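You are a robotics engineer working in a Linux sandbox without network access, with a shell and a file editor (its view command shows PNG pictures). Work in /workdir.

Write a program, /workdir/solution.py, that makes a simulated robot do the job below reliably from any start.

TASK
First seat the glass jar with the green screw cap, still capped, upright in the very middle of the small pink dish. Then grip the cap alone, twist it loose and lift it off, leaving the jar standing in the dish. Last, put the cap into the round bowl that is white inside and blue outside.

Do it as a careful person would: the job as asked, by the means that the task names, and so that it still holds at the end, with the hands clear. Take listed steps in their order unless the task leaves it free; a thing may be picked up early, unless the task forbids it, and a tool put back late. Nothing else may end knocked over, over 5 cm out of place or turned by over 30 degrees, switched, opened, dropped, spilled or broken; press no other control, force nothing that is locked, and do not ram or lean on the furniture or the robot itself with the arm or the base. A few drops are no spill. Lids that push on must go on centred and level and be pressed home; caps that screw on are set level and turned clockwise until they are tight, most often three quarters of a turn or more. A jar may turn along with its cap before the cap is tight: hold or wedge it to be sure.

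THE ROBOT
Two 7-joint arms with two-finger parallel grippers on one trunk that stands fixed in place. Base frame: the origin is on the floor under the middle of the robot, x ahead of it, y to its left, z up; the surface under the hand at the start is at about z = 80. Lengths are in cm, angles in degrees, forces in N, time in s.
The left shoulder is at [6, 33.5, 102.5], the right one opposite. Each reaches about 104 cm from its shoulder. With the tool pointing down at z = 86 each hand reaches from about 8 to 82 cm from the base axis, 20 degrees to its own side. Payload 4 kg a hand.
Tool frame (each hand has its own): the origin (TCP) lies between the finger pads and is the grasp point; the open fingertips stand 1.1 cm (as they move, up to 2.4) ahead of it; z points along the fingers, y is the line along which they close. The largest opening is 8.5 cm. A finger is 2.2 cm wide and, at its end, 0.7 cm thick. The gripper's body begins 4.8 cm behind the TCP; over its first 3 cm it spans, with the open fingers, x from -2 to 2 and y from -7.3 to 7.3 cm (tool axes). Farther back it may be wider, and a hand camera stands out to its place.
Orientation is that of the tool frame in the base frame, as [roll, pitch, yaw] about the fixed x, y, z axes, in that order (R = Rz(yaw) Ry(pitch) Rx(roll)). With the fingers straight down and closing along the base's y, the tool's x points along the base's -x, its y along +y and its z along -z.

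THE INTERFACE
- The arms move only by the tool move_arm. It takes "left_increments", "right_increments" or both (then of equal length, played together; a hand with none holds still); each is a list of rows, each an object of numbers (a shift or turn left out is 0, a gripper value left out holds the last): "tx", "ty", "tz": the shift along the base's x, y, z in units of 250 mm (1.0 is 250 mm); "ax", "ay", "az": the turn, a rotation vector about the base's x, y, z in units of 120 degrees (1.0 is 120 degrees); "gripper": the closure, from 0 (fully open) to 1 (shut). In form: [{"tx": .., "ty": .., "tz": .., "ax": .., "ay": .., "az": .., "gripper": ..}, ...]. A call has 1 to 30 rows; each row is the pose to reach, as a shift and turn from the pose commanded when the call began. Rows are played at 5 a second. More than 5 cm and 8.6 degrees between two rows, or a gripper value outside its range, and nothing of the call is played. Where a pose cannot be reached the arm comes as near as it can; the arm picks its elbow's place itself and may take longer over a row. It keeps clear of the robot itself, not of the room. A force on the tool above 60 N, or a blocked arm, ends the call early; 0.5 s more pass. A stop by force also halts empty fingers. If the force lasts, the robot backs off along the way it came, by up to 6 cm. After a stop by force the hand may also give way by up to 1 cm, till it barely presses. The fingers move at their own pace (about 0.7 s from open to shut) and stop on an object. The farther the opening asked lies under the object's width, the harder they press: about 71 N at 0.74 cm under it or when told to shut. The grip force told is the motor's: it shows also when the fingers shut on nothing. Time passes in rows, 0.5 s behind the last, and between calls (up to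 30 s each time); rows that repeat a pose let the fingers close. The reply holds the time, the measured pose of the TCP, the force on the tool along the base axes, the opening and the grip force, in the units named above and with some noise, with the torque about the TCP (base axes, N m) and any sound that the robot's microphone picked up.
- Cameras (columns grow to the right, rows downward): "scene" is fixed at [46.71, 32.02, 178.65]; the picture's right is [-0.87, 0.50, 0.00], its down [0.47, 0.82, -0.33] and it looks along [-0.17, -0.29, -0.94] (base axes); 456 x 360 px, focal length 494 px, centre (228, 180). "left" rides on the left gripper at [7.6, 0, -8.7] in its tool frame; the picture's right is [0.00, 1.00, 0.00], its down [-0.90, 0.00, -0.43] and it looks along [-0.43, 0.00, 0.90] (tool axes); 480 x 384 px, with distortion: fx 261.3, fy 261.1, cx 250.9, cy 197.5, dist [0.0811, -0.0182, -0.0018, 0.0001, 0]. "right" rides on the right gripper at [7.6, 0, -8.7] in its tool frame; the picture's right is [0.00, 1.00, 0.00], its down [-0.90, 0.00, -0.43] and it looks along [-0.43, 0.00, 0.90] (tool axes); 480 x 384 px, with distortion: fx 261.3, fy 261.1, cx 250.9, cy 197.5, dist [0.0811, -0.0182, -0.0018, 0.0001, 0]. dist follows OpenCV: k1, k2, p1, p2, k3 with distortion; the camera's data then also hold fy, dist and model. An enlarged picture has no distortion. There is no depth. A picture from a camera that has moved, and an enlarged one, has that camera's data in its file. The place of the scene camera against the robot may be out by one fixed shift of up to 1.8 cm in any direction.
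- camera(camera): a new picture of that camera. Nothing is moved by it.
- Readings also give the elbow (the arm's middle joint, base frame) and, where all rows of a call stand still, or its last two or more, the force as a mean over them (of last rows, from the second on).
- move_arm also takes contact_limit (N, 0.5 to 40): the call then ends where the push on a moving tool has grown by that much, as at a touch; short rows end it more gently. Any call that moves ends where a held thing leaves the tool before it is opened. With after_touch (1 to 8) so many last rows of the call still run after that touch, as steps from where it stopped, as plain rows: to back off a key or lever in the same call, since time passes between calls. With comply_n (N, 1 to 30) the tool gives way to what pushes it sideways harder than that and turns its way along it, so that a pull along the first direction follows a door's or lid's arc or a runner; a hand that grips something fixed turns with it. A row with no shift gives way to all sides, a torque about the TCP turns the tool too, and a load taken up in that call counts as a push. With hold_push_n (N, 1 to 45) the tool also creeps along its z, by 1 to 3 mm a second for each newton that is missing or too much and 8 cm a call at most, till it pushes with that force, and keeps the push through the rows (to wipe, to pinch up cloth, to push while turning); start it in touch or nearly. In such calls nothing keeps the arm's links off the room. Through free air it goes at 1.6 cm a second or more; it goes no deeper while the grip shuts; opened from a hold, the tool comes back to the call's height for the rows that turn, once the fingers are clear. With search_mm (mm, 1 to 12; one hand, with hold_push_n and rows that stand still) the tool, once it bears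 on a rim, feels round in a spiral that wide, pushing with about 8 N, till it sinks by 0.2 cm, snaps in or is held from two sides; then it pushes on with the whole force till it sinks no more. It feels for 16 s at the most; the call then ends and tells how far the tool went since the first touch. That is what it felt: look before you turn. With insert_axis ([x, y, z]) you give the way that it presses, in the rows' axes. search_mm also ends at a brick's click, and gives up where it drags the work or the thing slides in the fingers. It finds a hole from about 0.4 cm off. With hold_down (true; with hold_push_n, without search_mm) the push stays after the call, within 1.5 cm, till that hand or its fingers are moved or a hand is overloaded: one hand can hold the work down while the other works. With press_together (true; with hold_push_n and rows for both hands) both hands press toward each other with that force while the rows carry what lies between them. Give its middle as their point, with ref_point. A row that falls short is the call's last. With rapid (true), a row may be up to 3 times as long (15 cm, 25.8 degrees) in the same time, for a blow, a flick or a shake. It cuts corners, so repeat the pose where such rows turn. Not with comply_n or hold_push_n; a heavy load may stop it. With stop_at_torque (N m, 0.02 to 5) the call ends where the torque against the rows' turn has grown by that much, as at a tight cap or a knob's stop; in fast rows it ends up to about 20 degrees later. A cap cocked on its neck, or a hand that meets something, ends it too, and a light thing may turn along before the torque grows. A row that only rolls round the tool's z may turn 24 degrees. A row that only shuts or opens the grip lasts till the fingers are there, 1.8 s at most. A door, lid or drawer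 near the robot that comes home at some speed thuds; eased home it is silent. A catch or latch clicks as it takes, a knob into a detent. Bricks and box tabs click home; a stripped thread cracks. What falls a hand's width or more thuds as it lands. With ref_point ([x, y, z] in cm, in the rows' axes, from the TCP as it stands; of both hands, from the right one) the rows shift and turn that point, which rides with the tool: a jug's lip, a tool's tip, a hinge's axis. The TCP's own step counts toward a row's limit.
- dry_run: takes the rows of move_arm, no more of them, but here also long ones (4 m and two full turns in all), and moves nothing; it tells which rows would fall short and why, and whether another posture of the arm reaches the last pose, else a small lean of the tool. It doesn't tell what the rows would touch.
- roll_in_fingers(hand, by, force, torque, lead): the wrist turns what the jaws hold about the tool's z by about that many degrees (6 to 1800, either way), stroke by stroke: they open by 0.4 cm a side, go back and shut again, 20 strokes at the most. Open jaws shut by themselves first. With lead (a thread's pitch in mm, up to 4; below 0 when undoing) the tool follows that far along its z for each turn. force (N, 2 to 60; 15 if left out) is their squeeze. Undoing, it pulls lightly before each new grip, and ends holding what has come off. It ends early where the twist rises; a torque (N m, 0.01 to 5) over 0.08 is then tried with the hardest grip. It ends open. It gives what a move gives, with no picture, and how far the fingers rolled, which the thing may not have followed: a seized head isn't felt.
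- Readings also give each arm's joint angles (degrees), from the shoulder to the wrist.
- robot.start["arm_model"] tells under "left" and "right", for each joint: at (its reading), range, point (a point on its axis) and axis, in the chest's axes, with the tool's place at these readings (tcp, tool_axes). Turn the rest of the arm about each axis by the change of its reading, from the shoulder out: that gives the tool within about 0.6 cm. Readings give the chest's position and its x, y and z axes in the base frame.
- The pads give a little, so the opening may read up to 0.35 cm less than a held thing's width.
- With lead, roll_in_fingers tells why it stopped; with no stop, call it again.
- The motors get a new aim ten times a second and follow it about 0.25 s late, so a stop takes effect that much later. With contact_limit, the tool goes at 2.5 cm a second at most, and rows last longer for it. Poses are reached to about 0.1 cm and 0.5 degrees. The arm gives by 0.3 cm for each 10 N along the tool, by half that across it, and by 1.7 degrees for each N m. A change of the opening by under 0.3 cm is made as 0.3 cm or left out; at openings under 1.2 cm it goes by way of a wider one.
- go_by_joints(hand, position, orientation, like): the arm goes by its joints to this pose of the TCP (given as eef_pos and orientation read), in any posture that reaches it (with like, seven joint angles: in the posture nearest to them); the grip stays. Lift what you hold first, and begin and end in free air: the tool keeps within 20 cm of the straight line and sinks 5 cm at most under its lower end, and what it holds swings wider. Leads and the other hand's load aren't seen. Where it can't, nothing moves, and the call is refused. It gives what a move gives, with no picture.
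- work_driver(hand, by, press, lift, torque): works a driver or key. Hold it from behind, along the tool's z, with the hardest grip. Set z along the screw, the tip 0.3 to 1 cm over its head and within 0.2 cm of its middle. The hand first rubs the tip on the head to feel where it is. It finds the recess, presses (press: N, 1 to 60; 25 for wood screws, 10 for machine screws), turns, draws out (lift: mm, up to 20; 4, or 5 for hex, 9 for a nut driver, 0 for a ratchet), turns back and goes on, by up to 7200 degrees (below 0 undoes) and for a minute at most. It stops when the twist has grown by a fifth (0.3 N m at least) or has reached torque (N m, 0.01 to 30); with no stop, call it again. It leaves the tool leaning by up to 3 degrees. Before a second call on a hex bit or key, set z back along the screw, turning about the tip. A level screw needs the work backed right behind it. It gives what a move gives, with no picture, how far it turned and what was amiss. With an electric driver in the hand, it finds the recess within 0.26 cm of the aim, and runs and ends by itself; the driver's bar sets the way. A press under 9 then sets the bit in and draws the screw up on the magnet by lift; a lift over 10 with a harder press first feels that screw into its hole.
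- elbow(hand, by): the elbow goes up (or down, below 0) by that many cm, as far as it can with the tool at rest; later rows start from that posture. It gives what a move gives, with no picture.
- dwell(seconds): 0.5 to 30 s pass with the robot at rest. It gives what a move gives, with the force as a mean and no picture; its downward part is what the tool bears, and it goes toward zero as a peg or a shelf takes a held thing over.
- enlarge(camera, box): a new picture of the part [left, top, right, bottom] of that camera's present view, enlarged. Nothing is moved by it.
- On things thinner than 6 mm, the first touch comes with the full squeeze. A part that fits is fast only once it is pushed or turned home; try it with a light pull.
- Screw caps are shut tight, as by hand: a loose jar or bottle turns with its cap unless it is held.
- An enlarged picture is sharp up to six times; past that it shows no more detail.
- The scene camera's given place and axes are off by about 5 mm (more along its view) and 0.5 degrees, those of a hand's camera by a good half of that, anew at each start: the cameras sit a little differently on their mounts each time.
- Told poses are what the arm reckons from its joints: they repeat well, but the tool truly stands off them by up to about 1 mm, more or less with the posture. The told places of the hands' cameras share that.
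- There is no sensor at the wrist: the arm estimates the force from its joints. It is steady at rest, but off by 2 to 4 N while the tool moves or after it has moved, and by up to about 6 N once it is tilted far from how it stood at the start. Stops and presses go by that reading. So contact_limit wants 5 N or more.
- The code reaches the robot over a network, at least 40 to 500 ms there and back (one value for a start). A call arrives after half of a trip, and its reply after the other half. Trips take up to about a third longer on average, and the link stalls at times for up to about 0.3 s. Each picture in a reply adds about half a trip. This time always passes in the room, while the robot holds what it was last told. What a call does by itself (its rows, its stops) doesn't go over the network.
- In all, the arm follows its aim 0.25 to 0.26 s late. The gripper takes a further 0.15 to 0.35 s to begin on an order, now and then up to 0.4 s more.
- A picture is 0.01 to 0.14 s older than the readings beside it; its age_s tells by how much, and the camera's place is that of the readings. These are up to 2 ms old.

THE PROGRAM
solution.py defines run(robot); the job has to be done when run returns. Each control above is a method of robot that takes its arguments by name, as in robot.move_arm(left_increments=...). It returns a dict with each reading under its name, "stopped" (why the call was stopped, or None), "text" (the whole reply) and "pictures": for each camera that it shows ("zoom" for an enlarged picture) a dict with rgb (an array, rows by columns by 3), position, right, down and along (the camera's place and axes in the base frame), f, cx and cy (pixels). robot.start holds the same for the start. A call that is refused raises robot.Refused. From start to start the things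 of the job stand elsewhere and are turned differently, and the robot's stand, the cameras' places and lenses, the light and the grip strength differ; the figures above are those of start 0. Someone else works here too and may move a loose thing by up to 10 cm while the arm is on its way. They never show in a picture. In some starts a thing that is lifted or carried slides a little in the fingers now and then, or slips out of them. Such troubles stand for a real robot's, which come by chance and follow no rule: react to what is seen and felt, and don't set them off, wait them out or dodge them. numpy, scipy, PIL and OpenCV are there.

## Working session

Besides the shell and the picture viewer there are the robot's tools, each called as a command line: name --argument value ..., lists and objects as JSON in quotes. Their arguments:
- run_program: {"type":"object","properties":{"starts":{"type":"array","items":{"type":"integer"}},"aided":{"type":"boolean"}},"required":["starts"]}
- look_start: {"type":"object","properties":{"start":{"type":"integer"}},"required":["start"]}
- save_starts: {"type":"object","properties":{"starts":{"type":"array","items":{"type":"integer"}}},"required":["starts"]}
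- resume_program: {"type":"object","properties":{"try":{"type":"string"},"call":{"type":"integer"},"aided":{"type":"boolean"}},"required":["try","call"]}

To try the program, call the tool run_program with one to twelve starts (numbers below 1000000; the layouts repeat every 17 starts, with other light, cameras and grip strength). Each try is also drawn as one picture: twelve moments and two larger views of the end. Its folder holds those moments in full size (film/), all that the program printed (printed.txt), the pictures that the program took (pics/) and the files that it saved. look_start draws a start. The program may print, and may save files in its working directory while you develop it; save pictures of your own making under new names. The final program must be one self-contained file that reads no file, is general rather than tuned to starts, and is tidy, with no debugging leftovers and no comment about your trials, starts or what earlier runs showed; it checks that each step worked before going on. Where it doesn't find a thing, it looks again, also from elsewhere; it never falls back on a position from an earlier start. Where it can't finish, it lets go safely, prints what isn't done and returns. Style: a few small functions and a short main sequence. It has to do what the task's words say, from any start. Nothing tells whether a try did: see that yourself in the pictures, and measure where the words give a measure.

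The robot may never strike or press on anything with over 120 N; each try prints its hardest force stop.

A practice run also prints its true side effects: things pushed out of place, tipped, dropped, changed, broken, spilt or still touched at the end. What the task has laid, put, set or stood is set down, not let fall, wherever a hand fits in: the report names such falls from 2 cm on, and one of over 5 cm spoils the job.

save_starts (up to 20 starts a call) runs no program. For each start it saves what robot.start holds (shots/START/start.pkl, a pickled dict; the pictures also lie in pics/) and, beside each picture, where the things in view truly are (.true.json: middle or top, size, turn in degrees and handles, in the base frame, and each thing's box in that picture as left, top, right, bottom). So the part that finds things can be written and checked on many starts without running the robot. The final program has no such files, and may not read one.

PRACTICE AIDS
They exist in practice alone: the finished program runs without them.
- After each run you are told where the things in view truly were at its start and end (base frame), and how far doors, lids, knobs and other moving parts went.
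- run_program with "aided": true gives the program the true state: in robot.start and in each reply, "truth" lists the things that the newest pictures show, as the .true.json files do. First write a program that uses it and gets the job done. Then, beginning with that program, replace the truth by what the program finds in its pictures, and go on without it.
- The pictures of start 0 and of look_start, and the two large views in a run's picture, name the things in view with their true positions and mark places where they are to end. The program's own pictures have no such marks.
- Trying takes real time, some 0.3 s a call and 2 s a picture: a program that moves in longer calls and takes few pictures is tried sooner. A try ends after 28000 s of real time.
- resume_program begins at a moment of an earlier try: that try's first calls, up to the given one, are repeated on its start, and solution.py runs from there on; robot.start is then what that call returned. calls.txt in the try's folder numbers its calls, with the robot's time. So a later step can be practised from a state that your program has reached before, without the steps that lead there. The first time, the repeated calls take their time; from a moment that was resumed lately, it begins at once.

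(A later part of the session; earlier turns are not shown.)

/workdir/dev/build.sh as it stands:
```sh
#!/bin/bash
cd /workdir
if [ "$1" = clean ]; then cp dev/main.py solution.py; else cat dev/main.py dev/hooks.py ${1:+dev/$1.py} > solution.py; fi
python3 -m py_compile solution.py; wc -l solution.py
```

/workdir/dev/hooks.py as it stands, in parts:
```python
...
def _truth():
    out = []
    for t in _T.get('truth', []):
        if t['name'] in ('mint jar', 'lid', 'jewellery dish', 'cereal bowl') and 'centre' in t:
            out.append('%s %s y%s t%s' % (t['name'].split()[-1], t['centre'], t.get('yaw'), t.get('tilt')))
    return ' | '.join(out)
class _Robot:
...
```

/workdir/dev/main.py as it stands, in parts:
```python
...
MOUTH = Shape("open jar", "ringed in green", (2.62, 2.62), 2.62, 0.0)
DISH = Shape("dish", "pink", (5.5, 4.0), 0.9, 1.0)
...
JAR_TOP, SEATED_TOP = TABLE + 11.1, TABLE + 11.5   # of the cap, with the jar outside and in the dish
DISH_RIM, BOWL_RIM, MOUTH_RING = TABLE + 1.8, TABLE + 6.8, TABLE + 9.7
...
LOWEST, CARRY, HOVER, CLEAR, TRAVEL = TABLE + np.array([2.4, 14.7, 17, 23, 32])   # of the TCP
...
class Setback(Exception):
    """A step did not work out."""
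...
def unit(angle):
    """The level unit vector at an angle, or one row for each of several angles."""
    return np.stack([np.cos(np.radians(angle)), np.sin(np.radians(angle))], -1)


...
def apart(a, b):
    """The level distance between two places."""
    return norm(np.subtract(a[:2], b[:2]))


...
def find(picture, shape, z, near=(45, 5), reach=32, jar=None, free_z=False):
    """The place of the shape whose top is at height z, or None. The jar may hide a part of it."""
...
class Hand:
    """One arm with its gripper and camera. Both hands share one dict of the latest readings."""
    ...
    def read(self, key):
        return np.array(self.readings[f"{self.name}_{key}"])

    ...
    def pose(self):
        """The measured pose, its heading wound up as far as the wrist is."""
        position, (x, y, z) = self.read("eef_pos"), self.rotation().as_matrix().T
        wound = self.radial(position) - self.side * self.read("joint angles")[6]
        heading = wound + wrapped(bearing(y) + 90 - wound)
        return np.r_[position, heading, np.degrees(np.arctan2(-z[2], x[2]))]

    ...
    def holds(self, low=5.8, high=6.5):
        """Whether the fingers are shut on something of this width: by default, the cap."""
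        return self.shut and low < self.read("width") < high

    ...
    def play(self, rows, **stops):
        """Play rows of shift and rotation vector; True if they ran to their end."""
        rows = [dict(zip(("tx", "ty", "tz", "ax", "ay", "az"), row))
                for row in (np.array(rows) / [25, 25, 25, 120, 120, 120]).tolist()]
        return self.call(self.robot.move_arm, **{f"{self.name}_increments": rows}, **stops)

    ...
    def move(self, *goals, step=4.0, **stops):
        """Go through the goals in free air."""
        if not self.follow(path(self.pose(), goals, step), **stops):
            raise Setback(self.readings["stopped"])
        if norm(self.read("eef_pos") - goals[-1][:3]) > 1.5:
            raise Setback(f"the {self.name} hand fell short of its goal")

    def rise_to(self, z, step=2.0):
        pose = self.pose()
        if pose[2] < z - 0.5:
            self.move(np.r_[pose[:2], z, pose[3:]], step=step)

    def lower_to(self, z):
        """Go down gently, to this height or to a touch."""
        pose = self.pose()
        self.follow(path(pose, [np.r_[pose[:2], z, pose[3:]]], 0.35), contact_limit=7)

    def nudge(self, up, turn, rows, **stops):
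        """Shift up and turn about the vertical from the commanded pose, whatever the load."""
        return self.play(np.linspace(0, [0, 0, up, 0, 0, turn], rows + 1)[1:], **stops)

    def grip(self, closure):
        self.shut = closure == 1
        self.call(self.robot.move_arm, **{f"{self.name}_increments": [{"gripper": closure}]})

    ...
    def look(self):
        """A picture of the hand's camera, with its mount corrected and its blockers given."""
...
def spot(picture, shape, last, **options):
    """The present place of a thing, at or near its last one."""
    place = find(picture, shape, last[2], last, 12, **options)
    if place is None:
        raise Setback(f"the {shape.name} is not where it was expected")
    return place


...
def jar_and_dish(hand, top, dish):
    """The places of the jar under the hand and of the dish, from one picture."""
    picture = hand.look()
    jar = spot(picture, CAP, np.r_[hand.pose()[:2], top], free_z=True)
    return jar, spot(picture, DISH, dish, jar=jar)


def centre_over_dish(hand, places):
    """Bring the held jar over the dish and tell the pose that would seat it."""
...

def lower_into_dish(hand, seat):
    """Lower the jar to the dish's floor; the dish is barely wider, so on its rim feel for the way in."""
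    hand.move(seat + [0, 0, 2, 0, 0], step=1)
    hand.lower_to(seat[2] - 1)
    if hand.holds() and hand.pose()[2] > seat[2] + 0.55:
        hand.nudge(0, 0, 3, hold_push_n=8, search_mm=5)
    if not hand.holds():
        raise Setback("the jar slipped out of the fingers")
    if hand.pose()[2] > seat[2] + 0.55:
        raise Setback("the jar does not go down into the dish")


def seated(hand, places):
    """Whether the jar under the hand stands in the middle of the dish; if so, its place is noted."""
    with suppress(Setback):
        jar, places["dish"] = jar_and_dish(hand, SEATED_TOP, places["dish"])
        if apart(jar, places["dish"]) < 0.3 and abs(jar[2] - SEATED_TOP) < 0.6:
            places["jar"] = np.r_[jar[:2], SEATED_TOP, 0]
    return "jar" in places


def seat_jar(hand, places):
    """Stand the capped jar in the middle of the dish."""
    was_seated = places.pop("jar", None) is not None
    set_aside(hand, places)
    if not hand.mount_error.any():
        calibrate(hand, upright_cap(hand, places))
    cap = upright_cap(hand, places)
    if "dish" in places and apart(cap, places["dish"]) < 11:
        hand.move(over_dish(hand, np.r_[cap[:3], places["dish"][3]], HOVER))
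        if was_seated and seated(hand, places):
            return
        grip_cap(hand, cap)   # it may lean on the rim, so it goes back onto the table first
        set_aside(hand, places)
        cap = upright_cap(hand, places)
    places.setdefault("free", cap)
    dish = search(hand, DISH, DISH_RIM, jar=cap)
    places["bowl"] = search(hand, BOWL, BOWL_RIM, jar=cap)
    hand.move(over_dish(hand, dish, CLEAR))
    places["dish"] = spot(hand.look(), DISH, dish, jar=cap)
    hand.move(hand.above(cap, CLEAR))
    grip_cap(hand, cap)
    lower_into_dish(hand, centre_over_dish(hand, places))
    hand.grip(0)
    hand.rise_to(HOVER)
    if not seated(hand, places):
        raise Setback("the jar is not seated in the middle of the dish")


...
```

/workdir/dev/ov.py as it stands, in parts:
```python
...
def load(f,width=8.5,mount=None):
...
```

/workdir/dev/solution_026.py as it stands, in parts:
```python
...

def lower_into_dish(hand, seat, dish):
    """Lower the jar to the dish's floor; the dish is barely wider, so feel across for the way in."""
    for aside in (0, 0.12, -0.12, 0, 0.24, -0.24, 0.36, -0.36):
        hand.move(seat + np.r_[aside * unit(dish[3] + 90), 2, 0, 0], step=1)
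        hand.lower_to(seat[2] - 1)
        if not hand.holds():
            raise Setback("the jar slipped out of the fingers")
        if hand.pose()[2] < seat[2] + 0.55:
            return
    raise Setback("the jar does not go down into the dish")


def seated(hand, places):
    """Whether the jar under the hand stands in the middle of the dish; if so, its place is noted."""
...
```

```bash
cd /workdir; for r in 3001 3003 3005; do echo $r; sed -n 36,50p runs/046_start$r/calls.txt | tr '\n' ';'; echo; done
cat > dev/stage9.py <<'EOF'

def run(robot):
    robot = _Robot(robot); readings = dict(robot.start); hand = Hand(robot, 'left', readings); hand.shut = True
    seat = hand.pose(); print('start', seat, hand.read('orientation'), hand.read('force'), hand.read('torque'))
    seat[2] = 91.7; seat[4] = 90
    robot.camera(camera='left'); print(_truth())
    yaw = [t['yaw'] for t in _T['truth'] if t['name'] == 'jewellery dish'][0]; u = unit(yaw + 90)
    for aside in (0.15, -0.15, 0.3, -0.3, 0, 0.15, -0.15):
        hand.move(seat + np.r_[aside * u, 1.8, 0, 0], step=1)
        t0 = hand.read('torque')
        hand.lower_to(seat[2] - 1)
        p = hand.pose(); robot.camera(camera='left')
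        print(aside, 'got %.2f z %.2f' % ((p[:2] - seat[:2]) @ u, p[2]), 'Tlong %.2f' % ((hand.read('torque') - t0)[:2] @ unit(yaw)), ' '.join(_truth().split('|')[:3]))
EOF
dev/build.sh stage9
```

```text
3001
36 69.9 s camera;37 72.0 s move_arm;38 73.4 s move_arm;39 78.0 s move_arm;40 79.5 s move_arm;41 80.7 s move_arm;42 80.7 s camera;43 82.0 s move_arm;44 83.6 s move_arm;45 101.4 s move_arm;46 103.5 s move_arm;47 104.7 s move_arm;48 104.8 s camera;49 106.4 s move_arm;50 107.3 s move_arm;
3003
36 68.8 s camera;37 70.9 s move_arm;38 73.0 s move_arm;39 74.2 s move_arm;40 76.1 s move_arm;41 76.2 s camera;42 77.4 s move_arm;43 79.0 s move_arm;44 96.8 s move_arm;45 98.9 s move_arm;46 100.2 s move_arm;47 100.3 s camera;48 102.1 s move_arm;49 102.9 s move_arm;50 105.4 s move_arm;
3005
36 75.7 s move_arm;37 76.0 s camera;38 78.5 s move_arm;39 80.0 s move_arm;40 83.5 s move_arm;41 84.8 s move_arm;42 85.1 s camera;43 86.7 s move_arm;44 88.5 s move_arm;45 106.5 s move_arm;46 109.0 s move_arm;47 110.4 s move_arm;48 110.8 s camera;49 112.7 s move_arm;50 113.8 s move_arm;
888 solution.py
```

resume_program --try "045_start11" --call 43 --aided true

```text
start 11: the program ran to its end; ended at 94 s after 22 calls; force stops 0; side effects: mint jar/cap is still touched; picture: runs/047_start11/film.png
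truly, at the start (base frame, cm): mint jar middle [53.2, 5.8, 85.4], turned 174.0 degrees; jewellery dish top [44.0, 19.6, 80.3], turned -10.0 degrees; lid middle [53.2, 5.8, 90.4], turned 174.0 degrees; cereal bowl top [34.4, 1.8, 80.8], turned 20.0 degrees; calculator divide key middle [43.7, 32.9, 82.4], slid to -0.0 (shut 0.0, open 0.2); calculator times key middle [40.5, 32.9, 82.4], slid to -0.0 (shut 0.0, open 0.2); calculator nine key middle [43.7, 36.3, 82.4], slid to -0.0 (shut 0.0, open 0.2); calculator six key middle [40.5, 36.3, 82.4], slid to -0.0 (shut 0.0, open 0.2); calculator minus key middle [37.3, 32.9, 82.4], slid to -0.0 (shut 0.0, open 0.2); calculator three key middle [37.3, 36.3, 82.4], slid to -0.0 (shut 0.0, open 0.2); calculator eight key middle [43.7, 39.7, 82.4], slid to -0.0 (shut 0.0, open 0.2); calculator five key middle [40.5, 39.7, 82.4], slid to -0.0 (shut 0.0, open 0.2); calculator two key middle [37.3, 39.7, 82.4], slid to -0.0 (shut 0.0, open 0.2); calculator plus key middle [34.1, 32.9, 82.4], slid to -0.0 (shut 0.0, open 0.2); calculator middle [42.0, 38.0, 81.1], turned -90.0 degrees; calculator equals key middle [34.1, 36.3, 82.4], slid to -0.0 (shut 0.0, open 0.2)
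truly, at the end (base frame, cm): mint jar middle [44.0, 19.4, 86.8], turned 174.0 degrees; lid middle [44.0, 19.4, 91.8], turned 174.0 degrees; cereal bowl top [34.4, 1.8, 80.8], turned 20.0 degrees; jewellery dish middle [44.0, 19.5, 80.9], turned -10.0 degrees; calculator divide key middle [43.7, 32.9, 82.4], slid to -0.0 (shut 0.0, open 0.2); calculator times key middle [40.5, 32.9, 82.4], slid to -0.0 (shut 0.0, open 0.2); calculator minus key middle [37.3, 32.9, 82.4], slid to -0.0 (shut 0.0, open 0.2); calculator plus key middle [34.1, 32.9, 82.4], slid to -0.0 (shut 0.0, open 0.2); calculator nine key middle [43.7, 36.3, 82.4], slid to -0.0 (shut 0.0, open 0.2); calculator six key middle [40.5, 36.3, 82.4], slid to -0.0 (shut 0.0, open 0.2); calculator three key middle [37.3, 36.3, 82.4], slid to -0.0 (shut 0.0, open 0.2); calculator middle [42.0, 38.0, 81.1], turned -90.0 degrees; calculator equals key middle [34.1, 36.3, 82.4], slid to -0.0 (shut 0.0, open 0.2); cereal bowl middle [34.4, 1.8, 83.4], turned 20.0 degrees; calculator eight key middle [43.7, 39.7, 82.4], slid to -0.0 (shut 0.0, open 0.2); calculator five key middle [40.5, 39.7, 82.4], slid to -0.0 (shut 0.0, open 0.2)
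truly, parts that move: calculator divide key slides from 0 (shut) to 2 (open) mm: -0 at the start, -0 to -0 on the way, -0 at the end; calculator times key slides from 0 (shut) to 2 (open) mm: -0 at the start, -0 to -0 on the way, -0 at the end; calculator nine key slides from 0 (shut) to 2 (open) mm: -0 at the start, -0 to -0 on the way, -0 at the end; calculator six key slides from 0 (shut) to 2 (open) mm: -0 at the start, -0 to -0 on the way, -0 at the end; calculator minus key slides from 0 (shut) to 2 (open) mm: -0 at the start, -0 to -0 on the way, -0 at the end; calculator three key slides from 0 (shut) to 2 (open) mm: -0 at the start, -0 to -0 on the way, -0 at the end; calculator eight key slides from 0 (shut) to 2 (open) mm: -0 at the start, -0 to -0 on the way, -0 at the end; calculator five key slides from 0 (shut) to 2 (open) mm: -0 at the start, -0 to -0 on the way, -0 at the end
start [  44.03   19.58   92.76 -180.     89.9 ] [ 179.9   -0.1 -180. ] [ 0.8 -0.1 -1.9] [ 0.04  0.02 -0.04]
jar [43.9, 19.6, 86.7] y174.0 t1 | lid [44.0, 19.6, 91.7] y174.0 t1 | dish [44.0, 19.6, 80.9] y-10.0 t0 | bowl [34.4, 1.8, 83.4] y20.0 t0
0.15 got 0.13 z 91.86 Tlong -0.15 jar [43.9, 19.7, 85.8] y174.0 t1   lid [44.0, 19.7, 90.8] y174.0 t1   dish [44.0, 19.6, 80.9] y-10.0 t0 
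-0.15 got -0.12 z 92.86 Tlong -0.26 jar [44.0, 19.4, 86.8] y174.0 t1   lid [44.0, 19.4, 91.8] y174.0 t1   dish [44.0, 19.6, 80.9] y-10.0 t0 
0.3 got 0.28 z 92.89 Tlong -0.20 jar [44.0, 19.8, 86.9] y174.0 t0   lid [44.0, 19.9, 91.9] y174.0 t0   dish [44.0, 19.6, 80.9] y-10.0 t0 
-0.3 got -0.26 z 92.90 Tlong 0.02 jar [44.0, 19.3, 86.9] y174.0 t1   lid [44.0, 19.3, 91.9] y174.0 t1   dish [44.0, 19.6, 80.9] y-10.0 t0 
0 got -0.09 z 91.85 Tlong -0.09 jar [43.9, 19.5, 85.8] y174.0 t1   lid [43.9, 19.5, 90.8] y174.0 t1   dish [44.0, 19.5, 80.9] y-10.0 t0 
0.15 got 0.22 z 92.91 Tlong -0.09 jar [44.0, 19.7, 86.9] y174.0 t1   lid [44.0, 19.8, 91.9] y174.0 t1   dish [44.0, 19.5, 80.9] y-10.0 t0 
-0.15 got -0.12 z 92.82 Tlong 0.07 jar [44.0, 19.4, 86.8] y174.0 t1   lid [44.0, 19.4, 91.8] y174.0 t1   dish [44.0, 19.5, 80.9] y-10.0 t0
```

```bash
cd /workdir/dev; python3 - <<'EOF'
s=open('main.py').read()
def rep(a,b):
    global s
    assert s.count(a)==1,a
    s=s.replace(a,b)
i=s.index('def lower_into_dish('); j=s.index('def seated(')
s=s[:i]+'''def lower_into_dish(hand, seat, dish):
    """Lower the jar to the dish's floor; the dish is barely wider, so after a touch of its rim aim aside."""
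    for aside in 0.06 * np.array([0, 2, -2, 4, -4, 1, -1, 3, -3, 6, -6]):
        hand.move(seat + np.r_[aside * unit(dish[3] + 90), 1.9, 0, 0], step=1)
        hand.lower_to(seat[2] - 1)
        if not hand.holds():
            raise Setback("the jar slipped out of the fingers")
        if hand.pose()[2] < seat[2] + 0.55:
            return
    raise Setback("the jar does not go down into the dish")


'''+s[j:]
rep('''    lower_into_dish(hand, centre_over_dish(hand, places))
''','''    seat = centre_over_dish(hand, places)
    lower_into_dish(hand, seat, places["dish"])
''')
rep('''    def nudge(self, up, turn, rows, **stops):
        """Shift up and turn about the vertical from the commanded pose, whatever the load."""
        return self.play(np.linspace(0, [0, 0, up, 0, 0, turn], rows + 1)[1:], **stops)
''','''    def nudge(self, up, turn, rows):
        """Shift up and turn about the vertical from the commanded pose, whatever the load."""
        self.play(np.linspace(0, [0, 0, up, 0, 0, turn], rows + 1)[1:])
''')
open('main.py','w').write(s)
EOF
grep -n "nudge(" main.py
cat > stage9.py <<'EOF'

def run(robot):
    robot = _Robot(robot); readings = dict(robot.start); hand = Hand(robot, 'left', readings); hand.shut = True
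    seat = hand.pose(); print('start', seat)
    seat[2] = 91.7; seat[4] = 90
    robot.camera(camera='left'); print(' '.join(_truth().split('|')[:3]))
    yaw = [t['yaw'] for t in _T['truth'] if t['name'] == 'jewellery dish'][0]; u = unit(yaw + 90)
    low = hand.lower_to
    def lower_to(z):
        low(z); p = hand.pose(); print('got %.2f z %.2f' % ((p[:2] - seat[:2]) @ u, p[2]))
    hand.lower_to = lower_to
    lower_into_dish(hand, seat, [0, 0, 0, yaw])
    hand.grip(0); hand.rise_to(HOVER); robot.camera(camera='left'); print(' '.join(_truth().split('|')[:3]))
EOF
./build.sh stage9
```

```text
314:    def nudge(self, up, turn, rows):
671:        hand.nudge(0.5, 0, 3)
675:            hand.nudge(0.1 - pulled, 0, 3)
687:        hand.nudge(0.05, 72, 9 if stroke else 16)
690:            hand.nudge(2, -36, 8)
889 solution.py
```

resume_program --try "046_start3001" --call 44 --aided true

```text
start 3001: the program ran to its end; ended at 90 s after 6 calls; force stops 0; side effects: none; picture: runs/048_start3001/film.png
truly, at the start (base frame, cm): mint jar middle [49.5, 2.2, 85.4], turned -27.0 degrees; jewellery dish top [54.1, 21.3, 80.3], turned -90.0 degrees; lid middle [49.5, 2.2, 90.4], turned -27.0 degrees; cereal bowl top [45.4, -15.4, 80.8], turned -173.0 degrees; calculator divide key middle [48.7, 32.9, 82.4], slid to -0.0 (shut 0.0, open 0.2); calculator times key middle [45.5, 32.9, 82.4], slid to -0.0 (shut 0.0, open 0.2); calculator minus key middle [42.3, 32.9, 82.4], slid to -0.0 (shut 0.0, open 0.2); calculator nine key middle [48.7, 36.3, 82.4], slid to -0.0 (shut 0.0, open 0.2); calculator six key middle [45.5, 36.3, 82.4], slid to -0.0 (shut 0.0, open 0.2); calculator plus key middle [39.1, 32.9, 82.4], slid to -0.0 (shut 0.0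, open 0.2); calculator three key middle [42.3, 36.3, 82.4], slid to -0.0 (shut 0.0, open 0.2); jewellery dish middle [54.1, 21.3, 80.9], turned -90.0 degrees; arcade game left button middle [43.5, -32.0, 88.2], slid to -0.0 (shut 0.0, open 0.3); calculator equals key middle [39.1, 36.3, 82.4], slid to -0.0 (shut 0.0, open 0.2); calculator eight key middle [48.7, 39.7, 82.4], slid to -0.0 (shut 0.0, open 0.2); calculator five key middle [45.5, 39.7, 82.4], slid to -0.0 (shut 0.0, open 0.2)
truly, at the end (base frame, cm): mint jar middle [54.1, 21.4, 85.8], turned 63.0 degrees; lid middle [54.1, 21.4, 90.8], turned 63.0 degrees; cereal bowl top [45.4, -15.4, 80.8], turned -173.0 degrees; jewellery dish middle [54.2, 21.3, 80.9], turned -90.0 degrees; calculator divide key middle [48.7, 32.9, 82.4], slid to -0.0 (shut 0.0, open 0.2); calculator times key middle [45.5, 32.9, 82.4], slid to -0.0 (shut 0.0, open 0.2); calculator nine key middle [48.7, 36.3, 82.4], slid to -0.0 (shut 0.0, open 0.2); calculator minus key middle [42.3, 32.9, 82.4], slid to -0.0 (shut 0.0, open 0.2); calculator six key middle [45.5, 36.3, 82.4], slid to -0.0 (shut 0.0, open 0.2); calculator plus key middle [39.1, 32.9, 82.4], slid to -0.0 (shut 0.0, open 0.2); calculator middle [47.0, 38.0, 81.1], turned -90.0 degrees; calculator three key middle [42.3, 36.3, 82.4], slid to -0.0 (shut 0.0, open 0.2); calculator eight key middle [48.7, 39.7, 82.4], slid to -0.0 (shut 0.0, open 0.2); calculator five key middle [45.5, 39.7, 82.4], slid to -0.0 (shut 0.0, open 0.2); calculator equals key middle [39.1, 36.3, 82.4], slid to -0.0 (shut 0.0, open 0.2); calculator two key middle [42.3, 39.7, 82.4], slid to -0.0 (shut 0.0, open 0.2)
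truly, parts that move: calculator divide key slides from 0 (shut) to 2 (open) mm: -0 at the start, -0 to -0 on the way, -0 at the end; calculator times key slides from 0 (shut) to 2 (open) mm: -0 at the start, -0 to -0 on the way, -0 at the end; calculator minus key slides from 0 (shut) to 2 (open) mm: -0 at the start, -0 to -0 on the way, -0 at the end; calculator nine key slides from 0 (shut) to 2 (open) mm: -0 at the start, -0 to -0 on the way, -0 at the end; calculator six key slides from 0 (shut) to 2 (open) mm: -0 at the start, -0 to -0 on the way, -0 at the end; calculator plus key slides from 0 (shut) to 2 (open) mm: -0 at the start, -0 to -0 on the way, -0 at the end; calculator three key slides from 0 (shut) to 2 (open) mm: -0 at the start, -0 to -0 on the way, -0 at the end; arcade game left button slides from 0 (shut) to 3 (open) mm: -0 at the start, -0 to -0 on the way, -0 at the end
start [ 54.2   21.33  92.75 -90.    90.3 ]
jar [54.2, 21.4, 86.7] y63.0 t0   lid [54.1, 21.4, 91.7] y63.0 t0   dish [54.2, 21.3, 80.9] y-90.0 t0
got -0.04 z 91.82
jar [54.1, 21.4, 85.8] y63.0 t0   lid [54.1, 21.4, 90.8] y63.0 t0   dish [54.2, 21.3, 80.9] y-90.0 t0
```

resume_program --try "046_start3003" --call 43 --aided true

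```text
start 3003: the program ran to its end; ended at 87 s after 8 calls; force stops 0; side effects: none; picture: runs/049_start3003/film.png
truly, at the start (base frame, cm): mint jar middle [53.2, 5.8, 85.4], turned 174.0 degrees; jewellery dish top [44.0, 19.6, 80.3], turned -10.0 degrees; lid middle [53.2, 5.8, 90.4], turned 174.0 degrees; cereal bowl top [34.4, 1.8, 80.8], turned 20.0 degrees; calculator divide key middle [43.7, 32.9, 82.4], slid to -0.0 (shut 0.0, open 0.2); calculator nine key middle [43.7, 36.3, 82.4], slid to -0.0 (shut 0.0, open 0.2); calculator eight key middle [43.7, 39.7, 82.4], slid to -0.0 (shut 0.0, open 0.2); calculator times key middle [40.5, 32.9, 82.4], slid to -0.0 (shut 0.0, open 0.2); calculator six key middle [40.5, 36.3, 82.4], slid to -0.0 (shut 0.0, open 0.2); calculator seven key middle [43.7, 43.1, 82.4], slid to -0.0 (shut 0.0, open 0.2); calculator five key middle [40.5, 39.7, 82.4], slid to -0.0 (shut 0.0, open 0.2); calculator middle [42.0, 38.0, 81.1], turned -90.0 degrees; calculator minus key middle [37.3, 32.9, 82.4], slid to -0.0 (shut 0.0, open 0.2); calculator three key middle [37.3, 36.3, 82.4], slid to -0.0 (shut 0.0, open 0.2); calculator four key middle [40.5, 43.1, 82.4], slid to -0.0 (shut 0.0, open 0.2); calculator two key middle [37.3, 39.7, 82.4], slid to -0.0 (shut 0.0, open 0.2)
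truly, at the end (base frame, cm): mint jar middle [44.1, 19.5, 85.8], turned 174.0 degrees; lid middle [44.1, 19.5, 90.8], turned 174.0 degrees; cereal bowl top [34.4, 1.8, 80.8], turned 20.0 degrees; jewellery dish middle [44.0, 19.5, 80.9], turned -10.0 degrees; calculator divide key middle [43.7, 32.9, 82.4], slid to -0.0 (shut 0.0, open 0.2); calculator times key middle [40.5, 32.9, 82.4], slid to -0.0 (shut 0.0, open 0.2); calculator minus key middle [37.3, 32.9, 82.4], slid to -0.0 (shut 0.0, open 0.2); calculator plus key middle [34.1, 32.9, 82.4], slid to -0.0 (shut 0.0, open 0.2); calculator nine key middle [43.7, 36.3, 82.4], slid to -0.0 (shut 0.0, open 0.2); calculator six key middle [40.5, 36.3, 82.4], slid to -0.0 (shut 0.0, open 0.2); calculator three key middle [37.3, 36.3, 82.4], slid to -0.0 (shut 0.0, open 0.2); calculator middle [42.0, 38.0, 81.1], turned -90.0 degrees; calculator equals key middle [34.1, 36.3, 82.4], slid to -0.0 (shut 0.0, open 0.2); cereal bowl middle [34.4, 1.8, 83.4], turned 20.0 degrees; calculator eight key middle [43.7, 39.7, 82.4], slid to -0.0 (shut 0.0, open 0.2); calculator five key middle [40.5, 39.7, 82.4], slid to -0.0 (shut 0.0, open 0.2)
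truly, parts that move: calculator divide key slides from 0 (shut) to 2 (open) mm: -0 at the start, -0 to -0 on the way, -0 at the end; calculator nine key slides from 0 (shut) to 2 (open) mm: -0 at the start, -0 to -0 on the way, -0 at the end; calculator eight key slides from 0 (shut) to 2 (open) mm: -0 at the start, -0 to -0 on the way, -0 at the end; calculator times key slides from 0 (shut) to 2 (open) mm: -0 at the start, -0 to -0 on the way, -0 at the end; calculator six key slides from 0 (shut) to 2 (open) mm: -0 at the start, -0 to -0 on the way, -0 at the end; calculator seven key slides from 0 (shut) to 2 (open) mm: -0 at the start, -0 to -0 on the way, -0 at the end; calculator five key slides from 0 (shut) to 2 (open) mm: -0 at the start, -0 to -0 on the way, -0 at the end; calculator minus key slides from 0 (shut) to 2 (open) mm: -0 at the start, -0 to -0 on the way, -0 at the end
start [  44.12   19.47   92.75 -179.9    90.1 ]
jar [44.1, 19.5, 86.8] y174.0 t0   lid [44.1, 19.5, 91.8] y174.0 t0   dish [44.0, 19.5, 80.9] y-10.0 t0 
got 0.02 z 92.70
got 0.09 z 91.79
jar [44.1, 19.5, 85.8] y174.0 t0   lid [44.1, 19.5, 90.8] y174.0 t0   dish [44.0, 19.5, 80.9] y-10.0 t0
```

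resume_program --try "046_start3005" --call 44 --aided true

```text
start 3005: the program ran to its end; ended at 96 s after 6 calls; force stops 0; side effects: none; picture: runs/050_start3005/film.png
truly, at the start (base frame, cm): mint jar middle [30.8, -6.6, 85.4], turned 113.0 degrees; jewellery dish top [56.1, 9.8, 80.3], turned -160.0 degrees; lid middle [30.8, -6.6, 90.4], turned 113.0 degrees; cereal bowl top [48.7, -6.8, 80.8], turned -99.0 degrees; arcade game left button middle [38.5, -32.0, 88.2], slid to -0.0 (shut 0.0, open 0.3); arcade game right button middle [38.5, -36.5, 88.2], slid to -0.0 (shut 0.0, open 0.3); arcade game middle [47.5, -42.0, 101.3], turned -90.0 degrees; arcade game start button middle [38.5, -44.0, 88.2], slid to -0.0 (shut 0.0, open 0.3); jewellery dish middle [56.1, 9.8, 80.9], turned -160.0 degrees; cereal bowl middle [48.7, -6.8, 83.4], turned -99.0 degrees; calculator divide key middle [43.7, 32.9, 82.4], slid to -0.0 (shut 0.0, open 0.2); arcade game fire button middle [38.5, -51.5, 88.2], slid to -0.0 (shut 0.0, open 0.3); calculator times key middle [40.5, 32.9, 82.4], slid to -0.0 (shut 0.0, open 0.2); calculator minus key middle [37.3, 32.9, 82.4], slid to -0.0 (shut 0.0, open 0.2); calculator plus key middle [34.1, 32.9, 82.4], slid to -0.0 (shut 0.0, open 0.2); calculator nine key middle [43.7, 36.3, 82.4], slid to -0.0 (shut 0.0, open 0.2)
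truly, at the end (base frame, cm): mint jar middle [56.0, 9.8, 85.8], turned 134.0 degrees; lid middle [56.0, 9.8, 90.8], turned 134.0 degrees; cereal bowl top [48.7, -6.8, 80.8], turned -99.0 degrees; jewellery dish middle [56.1, 9.8, 80.9], turned -160.0 degrees; cereal bowl middle [48.7, -6.8, 83.4], turned -99.0 degrees; calculator divide key middle [43.7, 32.9, 82.4], slid to -0.0 (shut 0.0, open 0.2); arcade game right button middle [38.5, -36.5, 88.2], slid to -0.0 (shut 0.0, open 0.3); arcade game left button middle [38.5, -32.0, 88.2], slid to -0.0 (shut 0.0, open 0.3); arcade game start button middle [38.5, -44.0, 88.2], slid to -0.0 (shut 0.0, open 0.3); calculator times key middle [40.5, 32.9, 82.4], slid to -0.0 (shut 0.0, open 0.2); arcade game middle [47.5, -42.0, 101.3], turned -90.0 degrees; calculator nine key middle [43.7, 36.3, 82.4], slid to -0.0 (shut 0.0, open 0.2); calculator minus key middle [37.3, 32.9, 82.4], slid to -0.0 (shut 0.0, open 0.2); arcade game fire button middle [38.5, -51.5, 88.2], slid to -0.0 (shut 0.0, open 0.3); calculator six key middle [40.5, 36.3, 82.4], slid to -0.0 (shut 0.0, open 0.2); calculator plus key middle [34.1, 32.9, 82.4], slid to -0.0 (shut 0.0, open 0.2)
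truly, parts that move: arcade game left button slides from 0 (shut) to 3 (open) mm: -0 at the start, -0 to -0 on the way, -0 at the end; arcade game right button slides from 0 (shut) to 3 (open) mm: -0 at the start, -0 to -0 on the way, -0 at the end; arcade game start button slides from 0 (shut) to 3 (open) mm: -0 at the start, -0 to -0 on the way, -0 at the end; calculator divide key slides from 0 (shut) to 2 (open) mm: -0 at the start, -0 to -0 on the way, -0 at the end; arcade game fire button slides from 0 (shut) to 3 (open) mm: -0 at the start, -0 to -0 on the way, -0 at the end; calculator times key slides from 0 (shut) to 2 (open) mm: -0 at the start, -0 to -0 on the way, -0 at the end; calculator minus key slides from 0 (shut) to 2 (open) mm: -0 at the start, -0 to -0 on the way, -0 at the end; calculator plus key slides from 0 (shut) to 2 (open) mm: -0 at the start, -0 to -0 on the way, -0 at the end
start [  56.18    9.75   92.73 -159.9    90.1 ]
jar [56.2, 9.7, 86.8] y134.0 t1   lid [56.2, 9.8, 91.8] y134.0 t1   dish [56.1, 9.8, 80.9] y-160.0 t0 
got 0.00 z 91.82
jar [56.0, 9.8, 85.8] y134.0 t0   lid [56.0, 9.8, 90.8] y134.0 t0   dish [56.1, 9.8, 80.9] y-160.0 t0
```

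```bash
cd /workdir/dev; python3 - <<'EOF'
s=open('main.py').read()
def rep(a,b):
    global s
    assert s.count(a)==1,a
    s=s.replace(a,b)
rep('''        picture = hand.look()
        mouth = find(picture, MOUTH, MOUTH_RING, jar, 12)
        dish = find(picture, DISH, DISH_RIM, jar, 12, jar=jar)
        if mouth is not None and dish is not None and apart(mouth, dish) < 0.7:
            return
''','''        picture = hand.look()
        with suppress(Setback):
            jar = np.r_[spot(picture, MOUTH, np.r_[jar[:2], MOUTH_RING])[:2], SEATED_TOP]
            if apart(jar, spot(picture, DISH, np.r_[jar[:2], DISH_RIM], jar=jar)) < 0.7:
                return
''')
open('main.py','w').write(s)
EOF
./build.sh clean; cp ../solution.py solution_051.py
```

```text
824 solution.py
```

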